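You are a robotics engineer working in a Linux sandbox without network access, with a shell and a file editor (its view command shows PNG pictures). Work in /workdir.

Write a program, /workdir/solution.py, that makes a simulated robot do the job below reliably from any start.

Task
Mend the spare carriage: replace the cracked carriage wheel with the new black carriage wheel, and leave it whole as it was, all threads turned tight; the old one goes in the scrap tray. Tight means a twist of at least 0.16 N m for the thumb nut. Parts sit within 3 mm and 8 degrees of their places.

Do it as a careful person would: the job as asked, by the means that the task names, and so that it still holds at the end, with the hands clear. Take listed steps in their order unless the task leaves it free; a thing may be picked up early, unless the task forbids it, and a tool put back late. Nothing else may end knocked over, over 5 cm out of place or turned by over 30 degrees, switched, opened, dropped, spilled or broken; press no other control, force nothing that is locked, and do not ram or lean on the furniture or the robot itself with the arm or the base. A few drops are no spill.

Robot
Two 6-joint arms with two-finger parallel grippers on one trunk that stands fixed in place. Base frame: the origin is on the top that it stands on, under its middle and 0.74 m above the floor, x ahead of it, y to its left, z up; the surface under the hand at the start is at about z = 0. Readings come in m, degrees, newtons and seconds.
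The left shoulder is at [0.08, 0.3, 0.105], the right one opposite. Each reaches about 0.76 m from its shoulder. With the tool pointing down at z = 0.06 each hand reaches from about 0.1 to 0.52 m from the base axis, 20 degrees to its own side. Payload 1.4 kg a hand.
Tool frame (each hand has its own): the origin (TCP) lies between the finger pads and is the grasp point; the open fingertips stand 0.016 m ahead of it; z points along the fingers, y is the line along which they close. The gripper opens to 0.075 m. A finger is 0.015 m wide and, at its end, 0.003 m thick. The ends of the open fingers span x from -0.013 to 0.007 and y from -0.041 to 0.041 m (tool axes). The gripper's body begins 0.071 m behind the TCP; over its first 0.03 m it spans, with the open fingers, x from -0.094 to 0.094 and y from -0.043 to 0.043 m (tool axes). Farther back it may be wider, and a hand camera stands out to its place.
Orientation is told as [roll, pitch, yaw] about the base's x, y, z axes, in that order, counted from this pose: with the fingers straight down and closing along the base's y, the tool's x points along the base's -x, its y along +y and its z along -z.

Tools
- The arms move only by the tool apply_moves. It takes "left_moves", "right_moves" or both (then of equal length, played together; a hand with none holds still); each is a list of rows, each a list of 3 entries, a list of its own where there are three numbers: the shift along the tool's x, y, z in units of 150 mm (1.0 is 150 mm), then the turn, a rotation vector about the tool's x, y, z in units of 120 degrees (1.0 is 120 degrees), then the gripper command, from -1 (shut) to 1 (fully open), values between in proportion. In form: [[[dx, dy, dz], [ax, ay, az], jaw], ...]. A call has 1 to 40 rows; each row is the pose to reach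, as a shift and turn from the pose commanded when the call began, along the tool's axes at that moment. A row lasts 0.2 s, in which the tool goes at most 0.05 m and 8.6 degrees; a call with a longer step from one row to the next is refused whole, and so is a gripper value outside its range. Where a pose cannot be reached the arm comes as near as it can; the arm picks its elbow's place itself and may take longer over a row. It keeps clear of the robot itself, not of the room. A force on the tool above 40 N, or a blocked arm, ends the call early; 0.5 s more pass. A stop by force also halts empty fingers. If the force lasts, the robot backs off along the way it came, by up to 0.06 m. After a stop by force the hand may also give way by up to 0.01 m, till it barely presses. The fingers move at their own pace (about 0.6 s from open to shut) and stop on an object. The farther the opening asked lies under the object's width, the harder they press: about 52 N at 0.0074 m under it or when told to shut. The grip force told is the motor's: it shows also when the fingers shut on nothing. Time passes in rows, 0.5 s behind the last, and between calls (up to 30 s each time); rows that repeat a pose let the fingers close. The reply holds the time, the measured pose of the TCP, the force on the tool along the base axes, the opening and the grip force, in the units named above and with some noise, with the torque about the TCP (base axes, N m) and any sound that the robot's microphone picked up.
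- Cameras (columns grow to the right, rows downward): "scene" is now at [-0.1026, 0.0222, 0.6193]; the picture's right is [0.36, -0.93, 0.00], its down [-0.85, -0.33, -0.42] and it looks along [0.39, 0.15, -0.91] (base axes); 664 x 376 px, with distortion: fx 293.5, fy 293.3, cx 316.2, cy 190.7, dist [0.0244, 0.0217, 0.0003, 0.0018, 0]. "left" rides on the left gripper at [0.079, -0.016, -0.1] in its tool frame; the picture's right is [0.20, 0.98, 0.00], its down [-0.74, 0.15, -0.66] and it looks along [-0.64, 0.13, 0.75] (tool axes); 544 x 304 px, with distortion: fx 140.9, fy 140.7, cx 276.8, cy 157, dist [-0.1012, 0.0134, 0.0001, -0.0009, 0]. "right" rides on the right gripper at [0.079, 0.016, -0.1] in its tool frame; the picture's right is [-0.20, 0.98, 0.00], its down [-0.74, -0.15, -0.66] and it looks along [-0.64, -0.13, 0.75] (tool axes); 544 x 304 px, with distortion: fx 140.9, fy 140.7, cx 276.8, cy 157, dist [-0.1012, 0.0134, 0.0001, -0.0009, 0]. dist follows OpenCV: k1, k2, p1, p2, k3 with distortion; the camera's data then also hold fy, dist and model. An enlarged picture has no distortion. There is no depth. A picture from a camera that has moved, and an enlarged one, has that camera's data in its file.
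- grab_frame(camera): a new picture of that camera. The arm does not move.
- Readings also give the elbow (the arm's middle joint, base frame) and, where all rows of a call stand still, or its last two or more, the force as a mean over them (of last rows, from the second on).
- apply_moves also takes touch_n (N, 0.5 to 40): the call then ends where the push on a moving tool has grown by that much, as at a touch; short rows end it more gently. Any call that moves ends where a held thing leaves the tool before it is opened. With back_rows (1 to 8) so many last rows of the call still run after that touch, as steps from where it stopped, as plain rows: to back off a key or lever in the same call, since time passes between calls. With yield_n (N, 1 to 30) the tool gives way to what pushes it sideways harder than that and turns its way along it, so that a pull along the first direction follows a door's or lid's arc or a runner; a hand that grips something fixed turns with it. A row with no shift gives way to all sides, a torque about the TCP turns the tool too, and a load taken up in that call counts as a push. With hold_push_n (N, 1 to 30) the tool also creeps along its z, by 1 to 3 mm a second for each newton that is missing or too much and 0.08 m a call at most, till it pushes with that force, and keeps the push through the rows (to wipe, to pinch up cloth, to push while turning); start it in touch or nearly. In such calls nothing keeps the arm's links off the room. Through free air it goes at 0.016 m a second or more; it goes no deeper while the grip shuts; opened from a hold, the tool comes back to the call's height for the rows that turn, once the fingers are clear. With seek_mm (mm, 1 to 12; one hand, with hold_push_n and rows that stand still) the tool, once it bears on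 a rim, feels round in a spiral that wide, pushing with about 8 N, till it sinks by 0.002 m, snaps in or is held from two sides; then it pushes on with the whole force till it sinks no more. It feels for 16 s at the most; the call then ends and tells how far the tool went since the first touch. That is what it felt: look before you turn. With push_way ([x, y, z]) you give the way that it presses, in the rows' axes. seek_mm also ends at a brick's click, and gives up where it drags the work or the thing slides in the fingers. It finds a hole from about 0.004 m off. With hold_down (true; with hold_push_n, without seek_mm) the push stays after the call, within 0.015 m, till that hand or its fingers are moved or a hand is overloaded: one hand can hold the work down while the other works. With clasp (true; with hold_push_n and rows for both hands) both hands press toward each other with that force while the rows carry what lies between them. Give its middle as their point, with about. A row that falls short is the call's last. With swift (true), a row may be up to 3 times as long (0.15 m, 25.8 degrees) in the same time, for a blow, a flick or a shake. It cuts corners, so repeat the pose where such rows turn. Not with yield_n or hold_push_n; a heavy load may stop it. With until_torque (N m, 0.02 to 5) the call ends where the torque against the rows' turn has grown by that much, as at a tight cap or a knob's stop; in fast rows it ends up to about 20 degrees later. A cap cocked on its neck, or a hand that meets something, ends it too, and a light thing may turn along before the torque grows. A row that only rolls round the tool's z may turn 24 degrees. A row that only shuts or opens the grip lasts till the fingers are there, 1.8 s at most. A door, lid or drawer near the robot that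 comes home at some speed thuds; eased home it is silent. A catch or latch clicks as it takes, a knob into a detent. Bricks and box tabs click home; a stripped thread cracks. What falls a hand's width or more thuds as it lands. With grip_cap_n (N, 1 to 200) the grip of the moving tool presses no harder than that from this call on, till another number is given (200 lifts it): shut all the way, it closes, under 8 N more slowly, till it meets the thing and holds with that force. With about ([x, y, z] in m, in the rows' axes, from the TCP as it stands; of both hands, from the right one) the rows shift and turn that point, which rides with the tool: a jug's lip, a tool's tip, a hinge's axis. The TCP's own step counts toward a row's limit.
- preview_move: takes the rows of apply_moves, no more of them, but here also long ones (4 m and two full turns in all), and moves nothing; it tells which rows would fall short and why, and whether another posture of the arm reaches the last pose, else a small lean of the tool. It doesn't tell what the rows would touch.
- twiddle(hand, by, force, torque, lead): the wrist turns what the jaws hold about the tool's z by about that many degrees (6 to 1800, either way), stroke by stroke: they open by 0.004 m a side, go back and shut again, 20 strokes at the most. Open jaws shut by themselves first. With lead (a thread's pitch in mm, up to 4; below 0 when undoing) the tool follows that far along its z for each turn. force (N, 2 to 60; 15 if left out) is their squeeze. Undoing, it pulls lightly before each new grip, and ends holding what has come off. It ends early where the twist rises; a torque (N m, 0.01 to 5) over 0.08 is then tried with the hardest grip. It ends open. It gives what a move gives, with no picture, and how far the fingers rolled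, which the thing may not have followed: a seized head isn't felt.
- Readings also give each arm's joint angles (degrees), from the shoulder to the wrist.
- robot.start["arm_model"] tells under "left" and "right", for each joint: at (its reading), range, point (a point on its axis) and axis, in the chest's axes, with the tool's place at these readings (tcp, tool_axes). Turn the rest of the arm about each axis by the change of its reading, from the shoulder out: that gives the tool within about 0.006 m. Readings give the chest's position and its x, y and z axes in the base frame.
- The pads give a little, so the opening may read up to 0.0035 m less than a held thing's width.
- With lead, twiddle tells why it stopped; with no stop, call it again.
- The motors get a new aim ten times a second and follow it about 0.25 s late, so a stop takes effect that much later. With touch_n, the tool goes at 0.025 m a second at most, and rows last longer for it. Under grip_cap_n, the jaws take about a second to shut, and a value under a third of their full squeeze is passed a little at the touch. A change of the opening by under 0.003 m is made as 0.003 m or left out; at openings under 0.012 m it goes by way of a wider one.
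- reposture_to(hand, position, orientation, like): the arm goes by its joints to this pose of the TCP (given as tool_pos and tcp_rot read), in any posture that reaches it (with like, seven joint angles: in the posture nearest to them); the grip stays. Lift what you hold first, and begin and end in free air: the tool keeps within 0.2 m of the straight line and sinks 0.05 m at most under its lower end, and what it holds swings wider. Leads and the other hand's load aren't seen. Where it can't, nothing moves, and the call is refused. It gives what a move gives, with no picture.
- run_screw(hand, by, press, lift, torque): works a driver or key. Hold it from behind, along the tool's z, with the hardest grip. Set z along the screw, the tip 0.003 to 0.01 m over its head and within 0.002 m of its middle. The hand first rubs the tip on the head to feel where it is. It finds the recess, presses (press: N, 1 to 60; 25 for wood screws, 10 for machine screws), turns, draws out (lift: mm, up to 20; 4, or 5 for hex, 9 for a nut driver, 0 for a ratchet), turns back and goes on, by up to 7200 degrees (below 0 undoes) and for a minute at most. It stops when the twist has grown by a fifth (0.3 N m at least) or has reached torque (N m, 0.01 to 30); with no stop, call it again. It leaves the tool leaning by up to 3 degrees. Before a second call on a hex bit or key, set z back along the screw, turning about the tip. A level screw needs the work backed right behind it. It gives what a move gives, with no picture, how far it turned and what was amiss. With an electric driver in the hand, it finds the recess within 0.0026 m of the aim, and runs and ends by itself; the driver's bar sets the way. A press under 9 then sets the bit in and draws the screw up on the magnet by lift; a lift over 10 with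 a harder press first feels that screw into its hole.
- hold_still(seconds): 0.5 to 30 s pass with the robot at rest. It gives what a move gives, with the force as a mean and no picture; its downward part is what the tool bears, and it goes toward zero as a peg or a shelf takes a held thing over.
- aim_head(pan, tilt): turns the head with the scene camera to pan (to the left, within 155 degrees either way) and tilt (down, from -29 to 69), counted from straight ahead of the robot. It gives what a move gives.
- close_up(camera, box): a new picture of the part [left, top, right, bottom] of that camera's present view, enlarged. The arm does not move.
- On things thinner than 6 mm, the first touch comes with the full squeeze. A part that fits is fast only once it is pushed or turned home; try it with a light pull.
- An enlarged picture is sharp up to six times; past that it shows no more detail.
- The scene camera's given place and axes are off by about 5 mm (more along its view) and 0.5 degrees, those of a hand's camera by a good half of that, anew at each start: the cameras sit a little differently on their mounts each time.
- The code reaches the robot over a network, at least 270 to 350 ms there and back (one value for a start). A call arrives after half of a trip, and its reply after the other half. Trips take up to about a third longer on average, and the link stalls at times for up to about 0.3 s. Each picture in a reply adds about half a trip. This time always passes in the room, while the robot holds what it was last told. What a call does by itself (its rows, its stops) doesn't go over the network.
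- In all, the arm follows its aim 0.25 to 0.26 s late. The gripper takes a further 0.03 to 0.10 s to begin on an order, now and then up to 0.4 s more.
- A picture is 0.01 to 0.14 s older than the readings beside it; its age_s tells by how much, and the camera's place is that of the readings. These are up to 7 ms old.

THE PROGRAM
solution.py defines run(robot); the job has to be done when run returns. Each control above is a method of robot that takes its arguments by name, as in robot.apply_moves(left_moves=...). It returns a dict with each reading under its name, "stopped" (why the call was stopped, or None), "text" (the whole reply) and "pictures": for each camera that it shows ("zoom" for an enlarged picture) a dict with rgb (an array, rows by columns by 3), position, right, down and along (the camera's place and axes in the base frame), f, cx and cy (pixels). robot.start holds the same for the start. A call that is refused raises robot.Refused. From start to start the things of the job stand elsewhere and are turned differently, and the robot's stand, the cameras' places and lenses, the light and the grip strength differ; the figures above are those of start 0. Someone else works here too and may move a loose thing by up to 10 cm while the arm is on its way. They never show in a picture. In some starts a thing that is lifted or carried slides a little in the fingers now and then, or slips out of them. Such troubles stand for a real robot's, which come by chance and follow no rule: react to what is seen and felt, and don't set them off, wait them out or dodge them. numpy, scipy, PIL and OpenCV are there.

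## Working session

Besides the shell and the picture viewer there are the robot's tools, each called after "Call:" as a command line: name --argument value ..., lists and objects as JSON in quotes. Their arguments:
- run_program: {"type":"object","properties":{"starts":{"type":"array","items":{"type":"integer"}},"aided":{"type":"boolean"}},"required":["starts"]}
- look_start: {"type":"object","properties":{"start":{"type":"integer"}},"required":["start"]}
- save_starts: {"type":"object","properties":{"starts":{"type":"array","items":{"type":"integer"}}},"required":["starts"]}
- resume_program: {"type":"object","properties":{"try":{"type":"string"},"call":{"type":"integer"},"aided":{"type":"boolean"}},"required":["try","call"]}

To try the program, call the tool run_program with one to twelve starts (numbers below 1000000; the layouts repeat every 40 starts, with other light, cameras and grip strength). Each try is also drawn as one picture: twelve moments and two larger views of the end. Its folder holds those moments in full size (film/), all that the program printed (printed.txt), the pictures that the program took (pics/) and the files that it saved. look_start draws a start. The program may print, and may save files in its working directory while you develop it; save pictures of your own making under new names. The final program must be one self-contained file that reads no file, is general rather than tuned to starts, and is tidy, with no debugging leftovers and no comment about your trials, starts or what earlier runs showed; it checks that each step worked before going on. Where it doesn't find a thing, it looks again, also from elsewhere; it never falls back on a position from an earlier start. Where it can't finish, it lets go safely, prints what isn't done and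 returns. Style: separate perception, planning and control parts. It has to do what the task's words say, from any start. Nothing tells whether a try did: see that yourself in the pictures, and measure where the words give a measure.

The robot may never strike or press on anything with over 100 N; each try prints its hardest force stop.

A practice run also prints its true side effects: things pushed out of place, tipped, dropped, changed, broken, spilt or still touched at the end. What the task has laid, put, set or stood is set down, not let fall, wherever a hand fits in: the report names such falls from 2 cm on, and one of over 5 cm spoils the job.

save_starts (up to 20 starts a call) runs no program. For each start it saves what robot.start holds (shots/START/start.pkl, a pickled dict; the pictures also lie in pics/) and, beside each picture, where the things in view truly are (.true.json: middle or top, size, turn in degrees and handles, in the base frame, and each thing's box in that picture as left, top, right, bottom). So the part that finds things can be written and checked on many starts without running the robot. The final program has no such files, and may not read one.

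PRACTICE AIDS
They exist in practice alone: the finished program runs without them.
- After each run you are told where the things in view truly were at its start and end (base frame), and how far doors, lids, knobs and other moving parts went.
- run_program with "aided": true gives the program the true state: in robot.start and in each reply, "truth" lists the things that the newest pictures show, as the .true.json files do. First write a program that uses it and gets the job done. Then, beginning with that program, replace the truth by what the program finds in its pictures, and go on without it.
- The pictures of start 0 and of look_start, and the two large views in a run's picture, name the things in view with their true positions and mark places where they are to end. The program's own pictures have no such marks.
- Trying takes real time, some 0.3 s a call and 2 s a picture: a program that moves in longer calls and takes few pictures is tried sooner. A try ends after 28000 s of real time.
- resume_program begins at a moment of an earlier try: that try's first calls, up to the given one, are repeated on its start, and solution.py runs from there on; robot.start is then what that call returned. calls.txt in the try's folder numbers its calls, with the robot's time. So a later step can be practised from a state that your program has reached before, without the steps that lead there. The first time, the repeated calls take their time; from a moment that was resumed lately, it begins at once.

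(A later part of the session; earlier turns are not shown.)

```bash
cd /workdir; cat src/i_job.py; cat dev/drops2.py; cat dev/t39.py
```

```text
# ======================================================================
# The job
# ======================================================================

class Job:
    """Takes the carriage apart, swaps the wheel and builds it up again."""

    MOST_TROUBLES, MOST_ALIKE = 14, 6
    PANS, TILTS = (0, 30, -30), (58, 68, 44)
    YAWS_AND_SLANTS = ((0, 10), (60, 10), (-60, 20), (0, -10), (60, 20), (-60, 10), (0, 20))

    def __init__(self, robot):
        self.robot, self.bench = robot, Bench()
        left, right = Arm(robot, "left"), Arm(robot, "right")
        self.workers = [Worker(self.bench, left, right), Worker(self.bench, right, left)]
        self.overviews, self.reserved, self.ways_to_look = [], [], itertools.cycle(self.YAWS_AND_SLANTS)

    def nearest_first(self, pose):
        return sorted(self.workers, key=lambda worker: np.linalg.norm(pose[:2, 3] - worker.arm.chain.foot))

    def engage(self, worker):
        for other in self.workers:
            if other is not worker:
                other.rest()
        worker.arm.calibrate()
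        return worker

    # ---- looking round

    def overview(self, pan, tilt):
        self.robot.aim_head(pan=pan, tilt=tilt)
        picture = Picture(self.robot.grab_frame(camera="scene")["pictures"]["scene"])
        body = [entry for worker in self.workers for entry in worker.arm.chain.body(worker.arm.joints)]
        self.overviews = self.overviews[-5:] + [Overview(picture, picture.pose, body)]
        return self.overviews[-1]

    def viewpoints(self):
        """Overviews with the arms raised, then with the head lower and higher, then with each arm swung aside."""
        for tilt, pan in itertools.product(self.TILTS, self.PANS):
            for worker in self.workers:
                worker.rest()
            yield self.overview(pan, tilt)
        for worker in self.workers:
            side = np.sign(worker.arm.chain.foot[1])
            self.engage(worker).travel(worker.arm.tool_at(worker.arm.chain.aloft(-70.0 * side)))
            yield self.overview(45 * side, self.TILTS[0])
            worker.rest()

    def spot_things(self, view, parts):
        """Look for the carriage and for lost parts in the newest overview; True once all are found."""
        bench = self.bench
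        if bench.carriage is None:
            found = view.find(self.robot, CARRIAGE_KIND, [])
            if found is None:
                return False
            bench.set_carriage(found[1], palest_post(found[0]))
        for part in parts:
            if part.place == "lost":
                found = view.find(self.robot, part.kind, bench.things(), part.pose)
                if found is not None:
                    part.place, part.pose = "table", found[1]
        return all(part.place != "lost" for part in parts)

    def map_room(self):
        self.bench.room = Room(self.overviews, self.bench.things())

    def survey(self):
        """Find the carriage, the tray and the new wheel, map the room round them, and keep a place for the top plate."""
        bench = self.bench
        wanted = [bench.tray, bench.new_wheel]
        for pan in self.PANS:
            self.spot_things(self.overview(pan, self.TILTS[0]), wanted)
        self.map_room()
        for worker in self.workers:
            worker.set_out()
        for count, view in enumerate(self.viewpoints(), 1):
            if self.spot_things(view, wanted) and count >= len(self.PANS):
                break
        else:
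            raise Trouble("the carriage, the scrap tray or the new wheel is not found")
        self.map_room()
        self.workers = self.nearest_first(bench.carriage)
        transfer = self.plan_transfer(bench.top_plate, "table", self.workers[0], self.workers[0])
        self.reserved = [] if transfer is None else placed(TOP_PLATE, transfer.end)

    def leads(self, part):
        """Spots where a lost part may lie, each with how far from it, the likeliest first."""
        bench, last, hints = self.bench, part.pose[:3, 3], []
        yield last, 0.06
        for count, view in enumerate(self.viewpoints(), 1):
            found = view.find(self.robot, part.kind, bench.things(), part.pose)
            if found is not None:
                yield found[1][:3, 3], 0.03
            for spot in view.spots(part.kind, bench.things(), 2):
                hints += [spot] * all(np.linalg.norm(spot - hint) > 0.03 for hint in hints)
            if count == len(self.PANS):
                wide = [(bench.carriage[:3, 3], 0.1), (bench.tray.pose[:3, 3], 0.06), (last, 0.1)]
                yield from sorted(wide + [(hint, 0.035) for hint in hints], key=lambda lead: np.linalg.norm(lead[0] - last))

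    def look_closely(self, part, spot, reach):
        """Look for a lost part round a spot with the nearest hand that gets there, each time from another side."""
        way = next(self.ways_to_look)
        for worker in self.nearest_first(shift(*spot)):
            vantage = worker.planner(part).vantage(spot, *way)
            if vantage is not None:
                try:
                    return self.engage(worker).look_for(part, spot, reach, vantage)
                except Trouble as trouble:
                    self.note(trouble)

    def search(self, part):
        """Find a lost thing again: the tray from afar, a part from close by, as it may lie anyhow."""
        if part.place != "lost":
            return
        part.kind = part.kind.flat
        if part is self.bench.tray:
            if any(self.spot_things(view, [part]) for view in self.viewpoints()):
                return
        else:
            for spot, reach in self.leads(part):
                self.look_closely(part, spot, reach)
                if part.place != "lost":
                    return
        raise Trouble(f"the {part.kind.name} is not found")

    # ---- choosing an arm and a way

    def plan_transfer(self, part, place, worker, taker):
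        bench, planner = self.bench, worker.planner(part)
        if place == "carriage":
            ends = planner.ways_to_hold(bench.carriage @ part.seat)
            costs = np.zeros(len(ends))
        elif place == "tray":
            ends, costs = planner.places_in_tray()
        else:
            shunned = bench.shunned + bench.strays("lost") + (self.reserved if part.kind.round else [])
            ends, costs = planner.places_on_table(taker.arm, shunned)
        if not ends:
            return None
        if worker.part is part:
            return planner.delivery(inverse(worker.hold), ends, costs, place == "carriage")
        return planner.transfer(planner.ways_to_hold(bench.pose_of(part)), ends, costs, place == "carriage")

    def next_move(self, part, goal):
        """The worker, the transfer and the place for a part's next move toward a goal.

        It goes to the table first if it lies astray, is to be gripped afresh, or has to pass to the other arm.
        One that stands on its edge with no room at its rim is taken by its faces.
        """
        taker = self.nearest_first(self.bench.tray.pose if goal == "tray" else self.bench.carriage)[0]
        for place in ["table"] if part.place in ("astray", "hand") else [goal, "table"]:
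            plans = []
            for worker in [worker for worker in self.workers if worker.part is part] or self.workers:
                transfer = self.plan_transfer(part, place, worker, taker)
                if transfer is not None:
                    plans.append((transfer.cost + 3.0 * len(plans), worker, transfer, place))
                    if transfer.cost < 3.0:
                        break
            if plans:
                return min(plans, key=lambda plan: plan[0])[1:]
        if part.place == "astray":
            if part.kind.round and 40.0 < tilt(part.pose) < 140.0:
                part.regard_on_edge()
                return self.next_move(part, goal)
            part.place = "lost"
        raise Trouble(f"no arm can bring the {part.kind.name} to the {goal}")

    def turner(self, nut):
        """A worker that can turn a nut, and its strokes."""
        for worker in self.workers:
            strokes = worker.planner(nut).strokes()
            if strokes is not None:
                return self.engage(worker), strokes
        raise Trouble("no arm can turn the thumb nut")

    # ---- steps; each can be taken up again from wherever it broke off

    def bring(self, part, goal):
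        """Move a part to its seat on the carriage, into the tray, or to a free place on the table."""
        for _ in range(5):
            self.search(self.bench.tray)
            self.search(part)
            if part.place == goal:
                return
            worker, transfer, place = self.next_move(part, goal)
            if worker.part is not part:
                self.engage(worker).take(part, transfer)
            if place == "carriage":
                worker.fit_on(transfer.end)
            else:
                worker.set_down(transfer.end, place)
        raise Trouble(f"the {part.kind.name} does not get to the {goal}")

    def remove(self, part):
        self.search(part)
        if part.kind is NUT_KIND and part.place == "carriage":
            worker, strokes = self.turner(part)
            worker.unscrew(part, strokes)
        self.bring(part, "table")

    def scrap(self, part):
        self.bring(part, "tray")

    def install(self, part):
        self.bring(part, "carriage")
        if part.kind is NUT_KIND:
            worker, strokes = self.turner(part)
            worker.screw_down(part, strokes)

    def withdraw(self):
        """Put down whatever is still held, and take the hands clear."""
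        for worker in self.workers:
            worker.recover()
            if worker.part is not None:
                self.persist(self.bring, worker.part, "table")
            if worker.part is not None:
                worker.let_go()
            worker.rest()

    def steps(self):
        bench = self.bench
        stack = [bench.spacer, bench.top_plate]
        return ([(self.remove, part) for part in bench.nuts + stack[::-1]] + [(self.scrap, bench.cracked_wheel)]
                + [(self.install, part) for part in [bench.new_wheel] + stack + bench.nuts])

    def carry_out(self, step, part):
        """Do a step; False if the job cannot go on.

        It goes on without the cracked wheel, and without a nut that may lie under the top plate until that is off.
        """
        nuts = self.bench.nuts
        if not self.persist(step, part):
            return part.place == "lost" and (step == self.scrap or (step == self.remove and part in nuts))
        return part is not self.bench.top_plate or step != self.remove or all(self.persist(step, nut) for nut in nuts)

    def persist(self, step, *arguments):
        """Do a step; after trouble, get the hands clear and take it up again. False if it cannot be done."""
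        troubles = collections.Counter()
        while sum(troubles.values()) < self.MOST_TROUBLES and self.MOST_ALIKE not in troubles.values():
            try:
                for worker in self.workers if troubles else ():
                    worker.recover()
                step(*arguments)
                return True
            except (Trouble, self.robot.Refused, ValueError) as trouble:
                troubles[str(trouble)] += 1
                self.note(trouble)
        return False

    def note(self, trouble):
        print("Trouble:", trouble)

    def is_nut_trapped(self):
        """Whether a nut was lost where it may lie under the top plate, so that this has to come off once more."""
        bench = self.bench
        return bench.top_plate.place == "carriage" and any(
            nut.place == "lost" and bench.over_nest([nut.pose[:3, 3]], 0.05) for nut in bench.nuts)

    def shortcomings(self):
        """What is not as it should be in the end."""
        bench = self.bench
        goals = [(bench.cracked_wheel, "tray")] + [(part, "carriage") for step, part in self.steps() if step == self.install]
        return ([f"bring the {part.kind.name} to the {goal}" for part, goal in goals if part.place != goal]
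                + ["turn a thumb nut tight" for nut in bench.nuts if not nut.tight])

    def run(self):
        """Do the job; gives what is left undone."""
        undone = ["mend the carriage"]
        if self.persist(self.survey):
            for _ in range(2):
                if all(self.carry_out(step, part) for step, part in self.steps()) or not self.is_nut_trapped():
                    break
            undone = self.shortcomings()
        return undone + ([] if self.persist(self.withdraw) else ["take the hands clear"])


def run(robot):
    undone = Job(robot).run()
    print("Not done: " + "; ".join(undone) if undone else "The carriage is mended.")

# test only: let go of parts on purpose over the bare table, at any lean, and fetch them again
def _drop_test(self):
    b=self.bench; rng=np.random.default_rng(int(abs(self.robot.start['left_tool_pos'][0])*1e5)+_SEED); out=[]
    if not self.persist(self.survey): return ['survey']
    def drop(part):
        self.bring(part,'table')
        w,t,pl=self.next_move(part,'table'); self.engage(w).take(part,t)
        pose=raised(t.end,rng.uniform(.05,.09))@spin('y',rng.uniform(-25,35))@spin('x',rng.uniform(-25,25))
        w.travel(pose@inverse(w.hold))
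        log('!! INJECT drop of',part.kind.name,'at',_name(pose))
        w.arm.move([],w.arm.opening+0.006); w.arm.move([],0.0); w.recover()
    def cycle(part,n):
        if not self.persist(self.remove,part): out.append(part.kind.name+' remove failed'); return False
        for k in range(n):
            t0=_S['t']
            if not self.persist(drop,part): out.append(part.kind.name+' take failed'); return False
            ok=self.persist(self.remove,part); out.append('%s:%d(%.0fs)'%(part.kind.name[-5:],ok,_S['t']-t0)); log('!! RESULT',out[-1])
            if not ok: return False
        return True
    cycle(b.nuts[0],_N[0]); cycle(b.new_wheel,_N[1])
    return out
Job.run=_drop_test
_SEED=3; _N=(7,2)
"""believed tool poses after settling round stray nuts: lean, roll, heights of model points"""
from lib import *
import re
num=lambda s:[float(x) for x in re.findall(r'-?\d+\.?\d*',s)]
rows=[]
for d in sorted(glob.glob('../runs/025_*')):
    L=open(d+'/log.txt').read().split('\n'); cur=None
    for k,l in enumerate(L):
        m=re.search(r'> take (\w+) thumb nut\(astray.*lean (-?\d+)',l)
        if m:
            lean=int(m.group(2)); side=m.group(1); trav=None; cur=[]; continue
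        if cur is None: continue
        if '> travel' in l and trav is None: trav=num(l.split('[')[1].split(']')[0])
        if 'follow True' in l: v=num(l.split('True')[1])
        if 'settled' in l:
            e=num(l.split('settled')[1].split('sag')[0])
            z=unit(np.array(v[3:])); best=None
            for t in range(0,360,2):
                x=unit(np.cross((.3,.9,.1),z)); P=frame(np.c_[x,np.cross(z,x),z],np.array(v[:3])*MM)@shift(z=-7*MM)@spin('z',t)
                G=P@grip_on(NUT_KIND,lean); c=abs(wrapped(heading(G)-trav[3]))+abs(180-tilt(G)-trav[4])
                if best is None or c<best[0]: best=c,G
            T=corrected(best[1],np.r_[np.array(e[:3])*MM,np.radians(e[3:])])
            cur.append((T,e,v))
        if ('TROUBLE' in l or '> set_down' in l):
            if cur:
                T,e,v=cur[-1]; F=moved(T,finger_points(.047))[:,2]*1e3; B=moved(T,BODY_POINTS)[:,2]*1e3
                rows.append((np.degrees(np.arcsin(-T[2,0])),f'{d[-3:]} {l.split()[0]:>4} {side[0]} lean {lean:4d} world {np.degrees(np.arcsin(-T[2,0])):5.1f} roll {np.degrees(np.arcsin(T[2,1])):5.1f} tcp {T[2,3]*1e3:5.1f} tip {F[:6].min():5.1f} back {F[6:].min():5.1f} body {B.min():5.1f} err {np.array(e[:3])} nutz {v[2]} n={len(cur)} '+('FAIL' if 'TROUBLE' in l else 'ok')))
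            cur=None
for r in sorted(rows): print(r[1])
```

```bash
cd /workdir; cat src/d_scene.py src/dd_eye.py
```

```text
# ======================================================================
# Perception: the scene
# ======================================================================

def close_up(robot, camera, wide, points, margin=10, least=90, most=380):
    """An enlarged picture of the part of a camera's view that holds points (in its frame)."""
    size = np.array([wide.width, wide.height], float)
    pixels = np.clip(wide.project(points), 0, size)
    low, high = pixels.min(0) - margin, pixels.max(0) + margin
    half = np.clip(((high - low) / size).max() * size[0], least, most) * size / size[0] / 2
    middle = np.clip((low + high) / 2, half, size - half)
    box = [int(round(v)) for v in (*(middle - half), *(middle + half))]
    return Picture(robot.close_up(camera=camera, box=box)["pictures"]["zoom"])


def on_level(eye, ray, z):
    """Where a ray from the eye meets a height."""
    return eye + ray * (z - eye[2]) / min(ray[2], -1e-6)


class Overview:
    """A picture of the table. 'body' is a model of the robot; 'seeds' are points that mostly show bare table."""

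    BEFORE_THE_TRUNK = np.array([(x, y, 0.0) for x in np.arange(0.09, 0.26, 0.01) for y in np.arange(-0.18, 0.181, 0.01)])

    def __init__(self, picture, camera, body, seeds=BEFORE_THE_TRUNK):
        self.picture, self.to_camera = picture, inverse(camera)
        self.body = placed(body, self.to_camera)
        self.hidden = picture.outline(self.body) > 0
        logs = picture.logs(cv2.GaussianBlur(picture.rgb, (0, 0), 0.8))
        steep = np.hypot(*np.gradient(logs, axis=(0, 1))).max(-1)
        seeds, shown = self.pixels(seeds)
        seeds = tuple(index[shown | ~shown.any()] for index in seeds)
        table = np.median(logs[seeds], 0)
        self.tint = logs - table
        warmth = (self.tint @ (1, 0, -1)) / max(table[0] - table[2], 0.2)
        plain = (np.abs(warmth) < 0.5) & (np.abs(self.tint @ (1, -2, 1)) < 0.13) & ~self.hidden
        plain &= steep < max(0.03, 4.0 * np.median(steep[seeds]))
        self.plain = cv2.morphologyEx(plain.astype(np.uint8), cv2.MORPH_OPEN, np.ones((5, 5), np.uint8)) > 0
        labels = cv2.connectedComponents(self.plain.astype(np.uint8), connectivity=4)[1]
        self.table = self.plain & np.isin(labels, np.flatnonzero(np.bincount(labels[seeds]) > 15))

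    def pixels(self, points):
        """Row and column of points, and whether the picture shows them."""
        points = moved(self.to_camera, points)
        pixels = self.picture.project(points)
        u, v = np.clip(pixels, 0, (self.picture.width - 1, self.picture.height - 1)).round().astype(int).T
        return (v, u), self.picture.inside(pixels) & (points[:, 2] > 0.05) & ~self.hidden[v, u]

    def outline(self, model, margin=0):
        mask = self.picture.outline(placed(model, self.to_camera))
        return cv2.dilate(mask, np.ones((2 * margin + 1,) * 2, np.uint8)) > 0

    def spots(self, kind, known, most=5):
        """Places on the table where a thing of this kind may stand, the likeliest first."""
        weights, step, size, height = kind.look
        cell, corner, cells = 3 * MM, np.array([0.0, -0.75, height]), (275, 500)
        points = corner + cell * np.c_[np.indices(cells).reshape(2, -1).T, np.zeros(np.prod(cells))]
        pixels, shown = self.pixels(points)
        strange = shown & ~(self.plain | self.outline(known + TRUNK, 1))[pixels]
        strength = np.clip((self.tint @ weights - step[0]) / (step[1] - step[0]), 0, 1)[pixels] * strange
        clutter = np.where(shown, strange, 0.5)

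        def mean_between(values, inner, outer):
            steps = np.arange(-int(outer / cell), int(outer / cell) + 1) * cell
            radii = np.hypot(*np.meshgrid(steps, steps))
            ring = ((radii >= inner) & (radii <= outer)).astype(np.float32)
            return cv2.filter2D(values.reshape(cells).astype(np.float32), -1, ring / ring.sum())

        score = mean_between(strength, 0, size) * (1.05 - mean_between(clutter, 1.5 * size + 0.012, 2 * size + 0.03)) ** 2
        score = cv2.GaussianBlur(score, (0, 0), 0.3 * size / cell)
        peaks = np.flatnonzero((score == ndimage.maximum_filter(score, int(3 * size / cell))) & (score > 0.02))
        return list(points[peaks[np.argsort(-score.ravel()[peaks])][:most]] * (1, 1, 0))

    def examine(self, robot, kind, spot, known):
        """Enlarge a spot and fit the kind's model there; gives the fit and the pose on the table."""
        guess = self.to_camera @ upright(spot)
        around = circle_points(kind.radius * 1.25, kind.height / 2, np.linspace(0, 2 * np.pi, 12))
        picture = close_up(robot, "scene", self.picture, moved(guess, around), least=self.picture.width / 6)
        reach = int(min(max(0.017, 0.4 * kind.radius) * picture.focal / guess[2, 3], 75))
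        doubt = spread((0.03, 0.03, 0.006), (0.7, 0.7, 0.01 if kind.round else 8.0))
        fit = Fit(picture, kind.model, guess, doubt, self.body + placed(known, self.to_camera)).solve(reach, kind.turns)
        pose, eye = picture.pose @ fit.pose, picture.pose[:3, 3]
        return fit, upright(on_level(eye, pose[:3, 3] - eye, 0.0), heading(pose))

    def find(self, robot, kind, known, near=None):
        """The fit and pose of a thing of this kind that is not among the known things, or None; 'near' is a pose."""
        spots = self.spots(kind, known)
        if near is not None:
            spots.sort(key=lambda spot: np.linalg.norm(spot[:2] - near[:2, 3]) > 0.16)
        for spot in spots:
            fit, pose = self.examine(robot, kind, spot, known)
            if fit.share > 0.65 and fit.count >= 0.45 * len(fit.samples(fit.pose, with_hidden=True)):
                return fit, pose
        return None


def palest_post(fit):
    """The post whose wheel is the palest in a fit of the whole carriage: the cracked wheel is not black."""
    picture, shades = fit.picture, []
    canvas = picture.paint(np.zeros_like(fit.covered), placed(fit.model, fit.pose), itertools.count(1))
    for post in POSTS:
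        tyre = next(k for k, (_, at) in enumerate(fit.model, 1) if np.allclose(at[:3, 3], (*post, WHEEL_SEAT)))
        shown = cv2.erode((canvas == tyre).astype(np.uint8), np.ones((3, 3), np.uint8)) > 0
        shades.append(np.median(picture.rgb[shown].mean(1)) if shown.sum() > 10 else 0.0)
    return int(np.argmax(shades))


class Room:
    """What the overviews show of the room: where the table is free, and what stands on it.

    Where the table does not show, something is taken to stand, as tall as it may be.
    """

    CELL, CORNER, CELLS = 0.01, np.array([-0.15, -0.85, 0.0]), (111, 171, 41)

    def __init__(self, overviews, known):
        points = self.CORNER + self.CELL * np.indices(self.CELLS).reshape(3, -1).T
        clear, taken, free = (np.zeros(self.CELLS, bool) for _ in range(3))
        for view in overviews:
            pixels, shown = view.pixels(points)
            explained = view.outline(known + TRUNK, 5)
            plain = cv2.dilate(view.plain.astype(np.uint8), np.ones((5, 5), np.uint8)) > 0
            clear |= (shown & (plain | explained)[pixels]).reshape(self.CELLS)
            free |= (shown & view.table[pixels]).reshape(self.CELLS)
            taken |= shown.reshape(self.CELLS)
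        solid = taken[..., :1] & ~np.logical_or.accumulate(clear, 2)
        self.distances = self.CELL * (ndimage.distance_transform_edt(~solid) - ndimage.distance_transform_edt(solid))
        self.elbow_room = self.CELL * ndimage.distance_transform_edt(free[..., 0])

    def clearance(self, points):
        """How far points are from whatever stands in the room; below zero within it."""
        cells = np.moveaxis((points - self.CORNER) / self.CELL, -1, 0)
        return ndimage.map_coordinates(self.distances, cells, order=1, mode="nearest")

    def elbow_room_at(self, points):
        """How far the bare table reaches round points."""
        cells = np.moveaxis((points - self.CORNER)[..., :2] / self.CELL, -1, 0)
        return ndimage.map_coordinates(self.elbow_room, cells, order=1)

    def free_spots(self, radius):
        """Places on the table with that much bare table all round."""
        cells = 2 * np.argwhere(self.elbow_room[::2, ::2] > radius)
        return self.CORNER + self.CELL * np.c_[cells, np.zeros(len(cells))]


class Part:
    """A loose thing. 'seat' is its place in the carriage's frame, 'lift' how far it stands over that.

    'place' is "carriage", "table", "tray", "hand", "astray" (tipped, or on something else) or "lost";
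    'pose' is where it was last known to be; 'tried' are the poses of the tool that have not got hold of it.
    """

    def __init__(self, kind, seat=None):
        self.kind, self.seat, self.pose, self.lift, self.tight = kind, seat, None, 0.0, True
        self.place, self.tried = "lost" if seat is None else "carriage", []

    def regard_on_edge(self):
        """Think of a tipped round part as standing on its edge."""
        self.kind, stand = self.kind.on_edge()
        self.pose = self.pose @ spin("z", bearing(self.pose[2, :2]) - 90.0) @ inverse(stand)


class Bench:
    """Where the things are, as far as that is known. 'shunned' is a model of places where a part could not be put."""

    def __init__(self):
        self.carriage, self.room, self.shunned = None, None, []
        self.tray, self.new_wheel = Part(TRAY_KIND), Part(NEW_WHEEL_KIND)
        self.nuts, self.top_plate = self.on_posts([NUT_KIND] * 3, NUT_SEAT), Part(TOP_PLATE_KIND, shift(z=TOP_PLATE_SEAT))
        self.cracked_wheel, self.spacer, self.parts = None, None, []

    @staticmethod
    def on_posts(kinds, z):
        return [Part(kind, shift(*post, z)) for kind, post in zip(kinds, POSTS)]

    def set_carriage(self, pose, cracked_post):
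        wheels = self.on_posts([CRACKED_WHEEL_KIND if k == cracked_post else NEW_WHEEL_KIND for k in range(3)], WHEEL_SEAT)
        spacers = self.on_posts([SPACER_KIND] * 3, SPACER_SEAT)
        self.carriage, self.cracked_wheel, self.spacer = pose, wheels[cracked_post], spacers[cracked_post]
        self.new_wheel.seat = self.cracked_wheel.seat
        self.parts = [self.tray, self.new_wheel, *wheels, *spacers, self.top_plate, *self.nuts]

    def pose_of(self, part, like=None):
        """A part's pose; a round one may be thought of as turned like another pose."""
        pose = self.carriage @ shift(z=part.lift) @ part.seat if part.place == "carriage" else part.pose
        return turned_like(pose, like) if part.kind.round and like is not None else pose

    def note_found(self, part, pose):
        """Note where a lost part lies: scrapped, flat on the table and on its own, or astray."""
        in_tray = np.abs(moved(inverse(self.tray.pose) @ pose, part.kind.point)) < (*(TRAY_HALF - 10 * MM), TRAY_RIM)
        alone = Boxes(self.things()).clearance(moved(pose, part.kind.footprint)).min() > 5 * MM
        if part is self.cracked_wheel and in_tray.all():
            part.place, part.pose = "tray", pose
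        elif alone and tilt(pose) < 12.0 and pose[2, 3] < 7 * MM:
            part.place, part.pose = "table", upright(pose[:3, 3] * (1, 1, 0), heading(pose))
        else:
            part.place, part.pose = "astray", pose

    def over_nest(self, points, margin=0.0):
        """Whether any of the points is over the carriage's nest."""
        return bool(self.parts) and (np.abs(moved(inverse(self.carriage), points)[:, :2]) < NEST_HALF + margin).all(1).any()

    def carriage_model(self, unsure=None, without=None):
        """The carriage as it is now, in its own frame; the edges of an unsure part are not to be trusted."""
        def model(part):
            faint = part is unsure or part.kind in (SPACER_KIND, CRACKED_WHEEL_KIND)
            return masked(part.kind.model) if faint else part.kind.model

        return make_carriage([(model(part), shift(z=part.lift) @ part.seat) for part in self.parts
                              if part.place == "carriage" and part is not without])

    def things_like(self, kind):
        """A model of the known parts that might be taken for one of this kind."""
        return [entry for part in self.parts if part.kind.width == kind.width and part.place not in ("lost", "hand")
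                for entry in placed(part.kind.model, self.pose_of(part))]

    def strays(self, place="astray"):
        """A model of the parts that lie astray, or of the lost ones where they were last known to be."""
        return [entry for part in self.parts if part.place == place for entry in placed(part.kind.model, part.pose)]

    def things_over(self, z, without=None):
        """A model of what reaches over a height."""
        return [(piece, at) for piece, at in self.things(without) if moved(at, piece.hull)[:, 2].max() > z]

    def things(self, without=None, hollow=False):
        """A model of all that is known on the table; 'hollow' gives the tray as its walls."""
        model = placed(NEST + self.carriage_model(without=without), self.carriage) if self.parts else []
        for part in self.parts:
            if part.place in ("table", "tray", "astray") and part is not without:
                model += placed(TRAY_WALLS if hollow and part is self.tray else part.kind.model, part.pose)
        return model


# ======================================================================
# Perception: the hand camera
# ======================================================================

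class Eye:
    """Measures things with an arm's hand camera, and from them where the tool truly is."""

    GOOD = 0.6

    def __init__(self, bench, arm):
        self.bench, self.arm, self.knows_carriage = bench, arm, False

    def view(self, model, reach):
        """A close-up of a model and what lies within 'reach' of it, and that reach in pixels."""
        arm = self.arm
        hull = np.vstack([moved(at, piece.hull) for piece, at in placed(model, inverse(arm.camera))])
        angle = reach / np.linalg.norm(hull.mean(0))
        picture = arm.close_up(hull, max(10.0, angle * arm.wide.focal))
        return picture, min(round(angle * picture.focal), 90)

    def cover(self, in_front):
        """The hand and other things that hide the view, in the camera's frame."""
        arm = self.arm
        return placed(make_hand(arm.opening), inverse(arm.mount)) + placed(in_front, inverse(arm.camera))

    def fit(self, model, pose, doubt, reach, turns=(0.0,), in_front=()):
        """Fit a model that is expected within 'reach' of a pose."""
        picture, pixels = self.view(placed(model, pose), reach)
        return Fit(picture, model, inverse(self.arm.camera) @ pose, doubt, self.cover(in_front)).solve(pixels, turns)

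    def fit_carriage(self, load=(), unsure=None):
        """The fit of the carriage; 'load' is a model of what the hand holds."""
        bench, searches = self.bench, [(0.0, (0.0,)), (10 * MM, (0.0,)), (35 * MM, (-8.0, -4.0, 0.0, 4.0, 8.0))]
        for reach, turns in searches if self.knows_carriage else searches[2:]:
            fit = self.fit(bench.carriage_model(unsure), bench.carriage, spread(0.02, 6.0), reach, turns,
                           [*load, *bench.strays()])
            if fit.share > (self.GOOD if reach else 0.8) and fit.count > 40:
                return fit
        raise Trouble("the hand camera does not show the carriage")

    def carriage(self, load=(), unsure=None):
        """Measure the carriage, which can shift a little in its nest."""
        fit = self.fit_carriage(load, unsure)
        self.arm.learn_pose(fit, self.bench.carriage, spread((0.5 * MM, 0.5 * MM, 0.0), (0.0, 0.0, 0.7)))
        pose, self.knows_carriage = self.arm.camera @ fit.pose, True
        self.bench.carriage = upright(moved(pose, TOP_PLATE_SEAT * UP) * (1, 1, 0), heading(pose))

    def carriage_under(self, pose):
        """Measure the carriage if it is under a pose; False if it is not, or does not show."""
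        if self.bench.over_nest([pose[:3, 3]]):
            with contextlib.suppress(Trouble):
                self.carriage()
                return True
        return False

    def height_over_carriage(self, part):
        """How high the tool is over the carriage's plate while it pulls on a part."""
        return inverse(self.arm.mount @ self.fit_carriage(unsure=part).pose)[2, 3]

    def posts_over(self, kind, pose):
        """The ends of the posts that stand out of a part."""
        model = placed(kind.model, inverse(self.bench.carriage) @ pose)
        tops = [(post, height_round(model, post)) for post in POSTS]
        return [entry for post, top in tops if 0.0 < top < POST_TOP
                for entry in placed(make_post(POST_TOP - top), self.bench.carriage @ shift(*post, top))]

    def part(self, kind, pose, doubt, reach, edges):
        """The pose of a part that is expected near a pose, or None unless over so many of its edge samples are met."""
        fit = self.fit(kind.model, pose, doubt, reach, in_front=self.posts_over(kind, pose))
        return self.arm.camera @ fit.pose if fit.share > self.GOOD and fit.count > edges else None

    def lift_of(self, part):
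        """How far a part stands over its seat; None if it is not seen on its post."""
        self.carriage(unsure=part)
        seat = self.bench.pose_of(part)
        doubt = spread((0.4 * MM, 0.4 * MM, 4 * MM), (2.0, 2.0, 0.01 if part.kind.round else 1.0))
        pose = self.part(part.kind, seat, doubt, 5 * MM, 24)
        if pose is None or np.linalg.norm((pose - seat)[:2, 3]) > 2.5 * MM or tilt(pose) > 10.0:
            return None
        return pose[2, 3] - part.seat[2, 3]

    def hold_on(self, kind, hold):
        """A held part's pose in the tool's frame; it can slide along the pads and pivot between them."""
        square = rotations(np.cross(hold[:3, 1], (0.0, np.sign(hold[1, 1]), 0.0)))
        hold = frame(square @ hold[:3, :3], moved(hold, kind.point) * (1, 0, 1)) @ frame(pos=np.negative(kind.point))
        for doubt, reach in ((spread((3 * MM, 0.7 * MM, 3 * MM), (1.0, 3.0, 0.01 if kind.round else 1.5)), 4 * MM),
                             (spread((6 * MM, 1 * MM, 6 * MM), (2.0, 12.0, 0.01 if kind.round else 3.0)), 10 * MM)):
            pose = self.part(kind, self.arm.tool @ hold, doubt, reach, 12)
            if pose is not None:
                return inverse(self.arm.tool) @ pose
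        return hold

    def locate(self, part, load=(), near=False):
        """Measure a part that stands on the table or in the tray; False if it is not seen standing there."""
        kind, arm = part.kind, self.arm
        doubt = spread((0.015, 0.015, 0.004), (1.5, 1.5, 0.01 if kind.round else 6.0))
        turns = (0.0,) if kind.round or near else (-6.0, 0.0, 6.0)
        fit = self.fit(kind.model, part.pose, doubt, 8 * MM if near else 30 * MM, turns, load)
        if fit.share <= self.GOOD or fit.count <= 15:
            return near and self.locate(part, load)
        if kind is NUT_KIND and turned_over(fit).support() > 1.2 * fit.support():
            return False
        arm.learn_pose(fit, part.pose, spread((0.03, 0.03, 4 * MM if kind is TRAY_KIND else 0.5 * MM), (0.2, 0.2, 90.0)))
        pose, eye = arm.camera @ fit.pose, arm.camera[:3, 3]
        part.pose = upright(on_level(eye, pose[:3, 3] - eye, part.pose[2, 3]), heading(pose))
        return True

    def follow(self, part, near):
        """Measure a part that lies astray; False if it is not seen there. A second look asks for a clearer match."""
        kind, middle = part.kind, moved(part.pose, part.kind.height / 2 * UP)
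        self.carriage_under(part.pose)
        for model, reach, least in ((kind.loose, 10 * MM, self.GOOD - 0.05),
                                    (kind.gleaming, 10 * MM if near else 22 * MM, self.GOOD + 0.1)):
            fit = self.fit(model, part.pose, spread(reach / 2, (6.0, 6.0, 0.01 if kind.round else 4.0)), reach,
                           in_front=self.bench.things_over(middle[2] + 4 * MM, without=part))
            if fit.share > least and fit.count > 15:
                part.pose = self.arm.camera @ fit.pose
                return True
        return False

    def sees_on_post(self, part):
        """Whether a lost part is on its post after all; it is noted so if it is."""
        part.place = "carriage"
        try:
            lift = self.lift_of(part)
        except Trouble:
            lift = None
        if lift is None or not -3 * MM < lift < (NUT_TRAVEL if part.kind is NUT_KIND else 0.0) + 3 * MM:
            part.place = "lost"
        elif part.kind is NUT_KIND and abs(lift - part.lift) > 2 * MM:
            part.lift = float(np.clip(lift, 0.0, NUT_TRAVEL))
        return part.place == "carriage"

    def ways_found(self, kind, spot, reach, doubt):
        """For each tilt in which a kind may lie, its best fits wherever there is something to lie on."""
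        bench, camera, tries = self.bench, self.arm.camera, collections.defaultdict(list)
        levels = kind.levels if bench.over_nest([spot], reach) else kind.levels[:1]
        solids = Boxes([(piece, at) for piece, at in bench.things() if np.ptp(piece.hull, axis=0)[:2].max() > 10 * MM])
        picture, _ = self.view([entry for z in levels for entry in placed(kind.model, shift(*spot[:2], z))], 0.8 * reach)
        steps = np.arange(-reach, reach, 3.0 * camera[2, 3] / picture.focal)
        grid = np.stack(np.meshgrid(steps, steps, 0.0), -1).reshape(-1, 3)
        for z in levels:
            borne = solids.clearance(grid + (*spot[:2], z)) < (6 * MM if kind.round else 0.04)
            shifts, in_front = grid[borne | (z == 0.0)], bench.things_like(kind) + bench.things_over(z + 10 * MM)
            for way in kind.ways_to_lie() if len(shifts) else ():
                fit = Fit(picture, placed(kind.loose, way), inverse(camera) @ shift(*spot[:2], z), doubt, self.cover(in_front))
                tries[round(tilt(way))] += [(*found, in_front) for found in fit.slide(shifts)]
        for found in tries.values():
            found = sorted(found, key=lambda item: -item[0])[:36 // len(tries)]
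            found = sorted(((fit.solve(), in_front) for _, fit, in_front in found), key=lambda item: -item[0].quality())
            yield from found[:max(1, 4 // len(tries))]

    def seek(self, kind, spot, reach):
        """The pose of a part that lies anyhow, on anything, within 'reach' of a spot; or None."""
        camera, doubt = self.arm.camera, spread((0.01, 0.01, 4 * MM), (10.0, 10.0, 20.0))
        fits = [self.fit(fit.model, camera @ fit.pose, doubt, 0.0, in_front=in_front)
                for fit, in_front in self.ways_found(kind, spot, reach, doubt)]
        if max(map(Fit.quality, fits)) <= self.GOOD:
            return None
        if kind is NUT_KIND:
            fits += [turned_over(fit) for fit in fits]
        best = max((fit for fit in fits if fit.quality() > self.GOOD - 0.1), key=Fit.support)
        return camera @ best.pose @ best.model[0][1]


def turned_over(fit):
    """From the fit of a nut, that of one that lies the other way up."""
    twin = fit.at(fit.pose)
    twin.model = placed(NUT_KIND.loose, fit.model[0][1] @ shift(z=2 * NUT_KIND.point[2]) @ spin("y", 180))
    return twin.solve()
```

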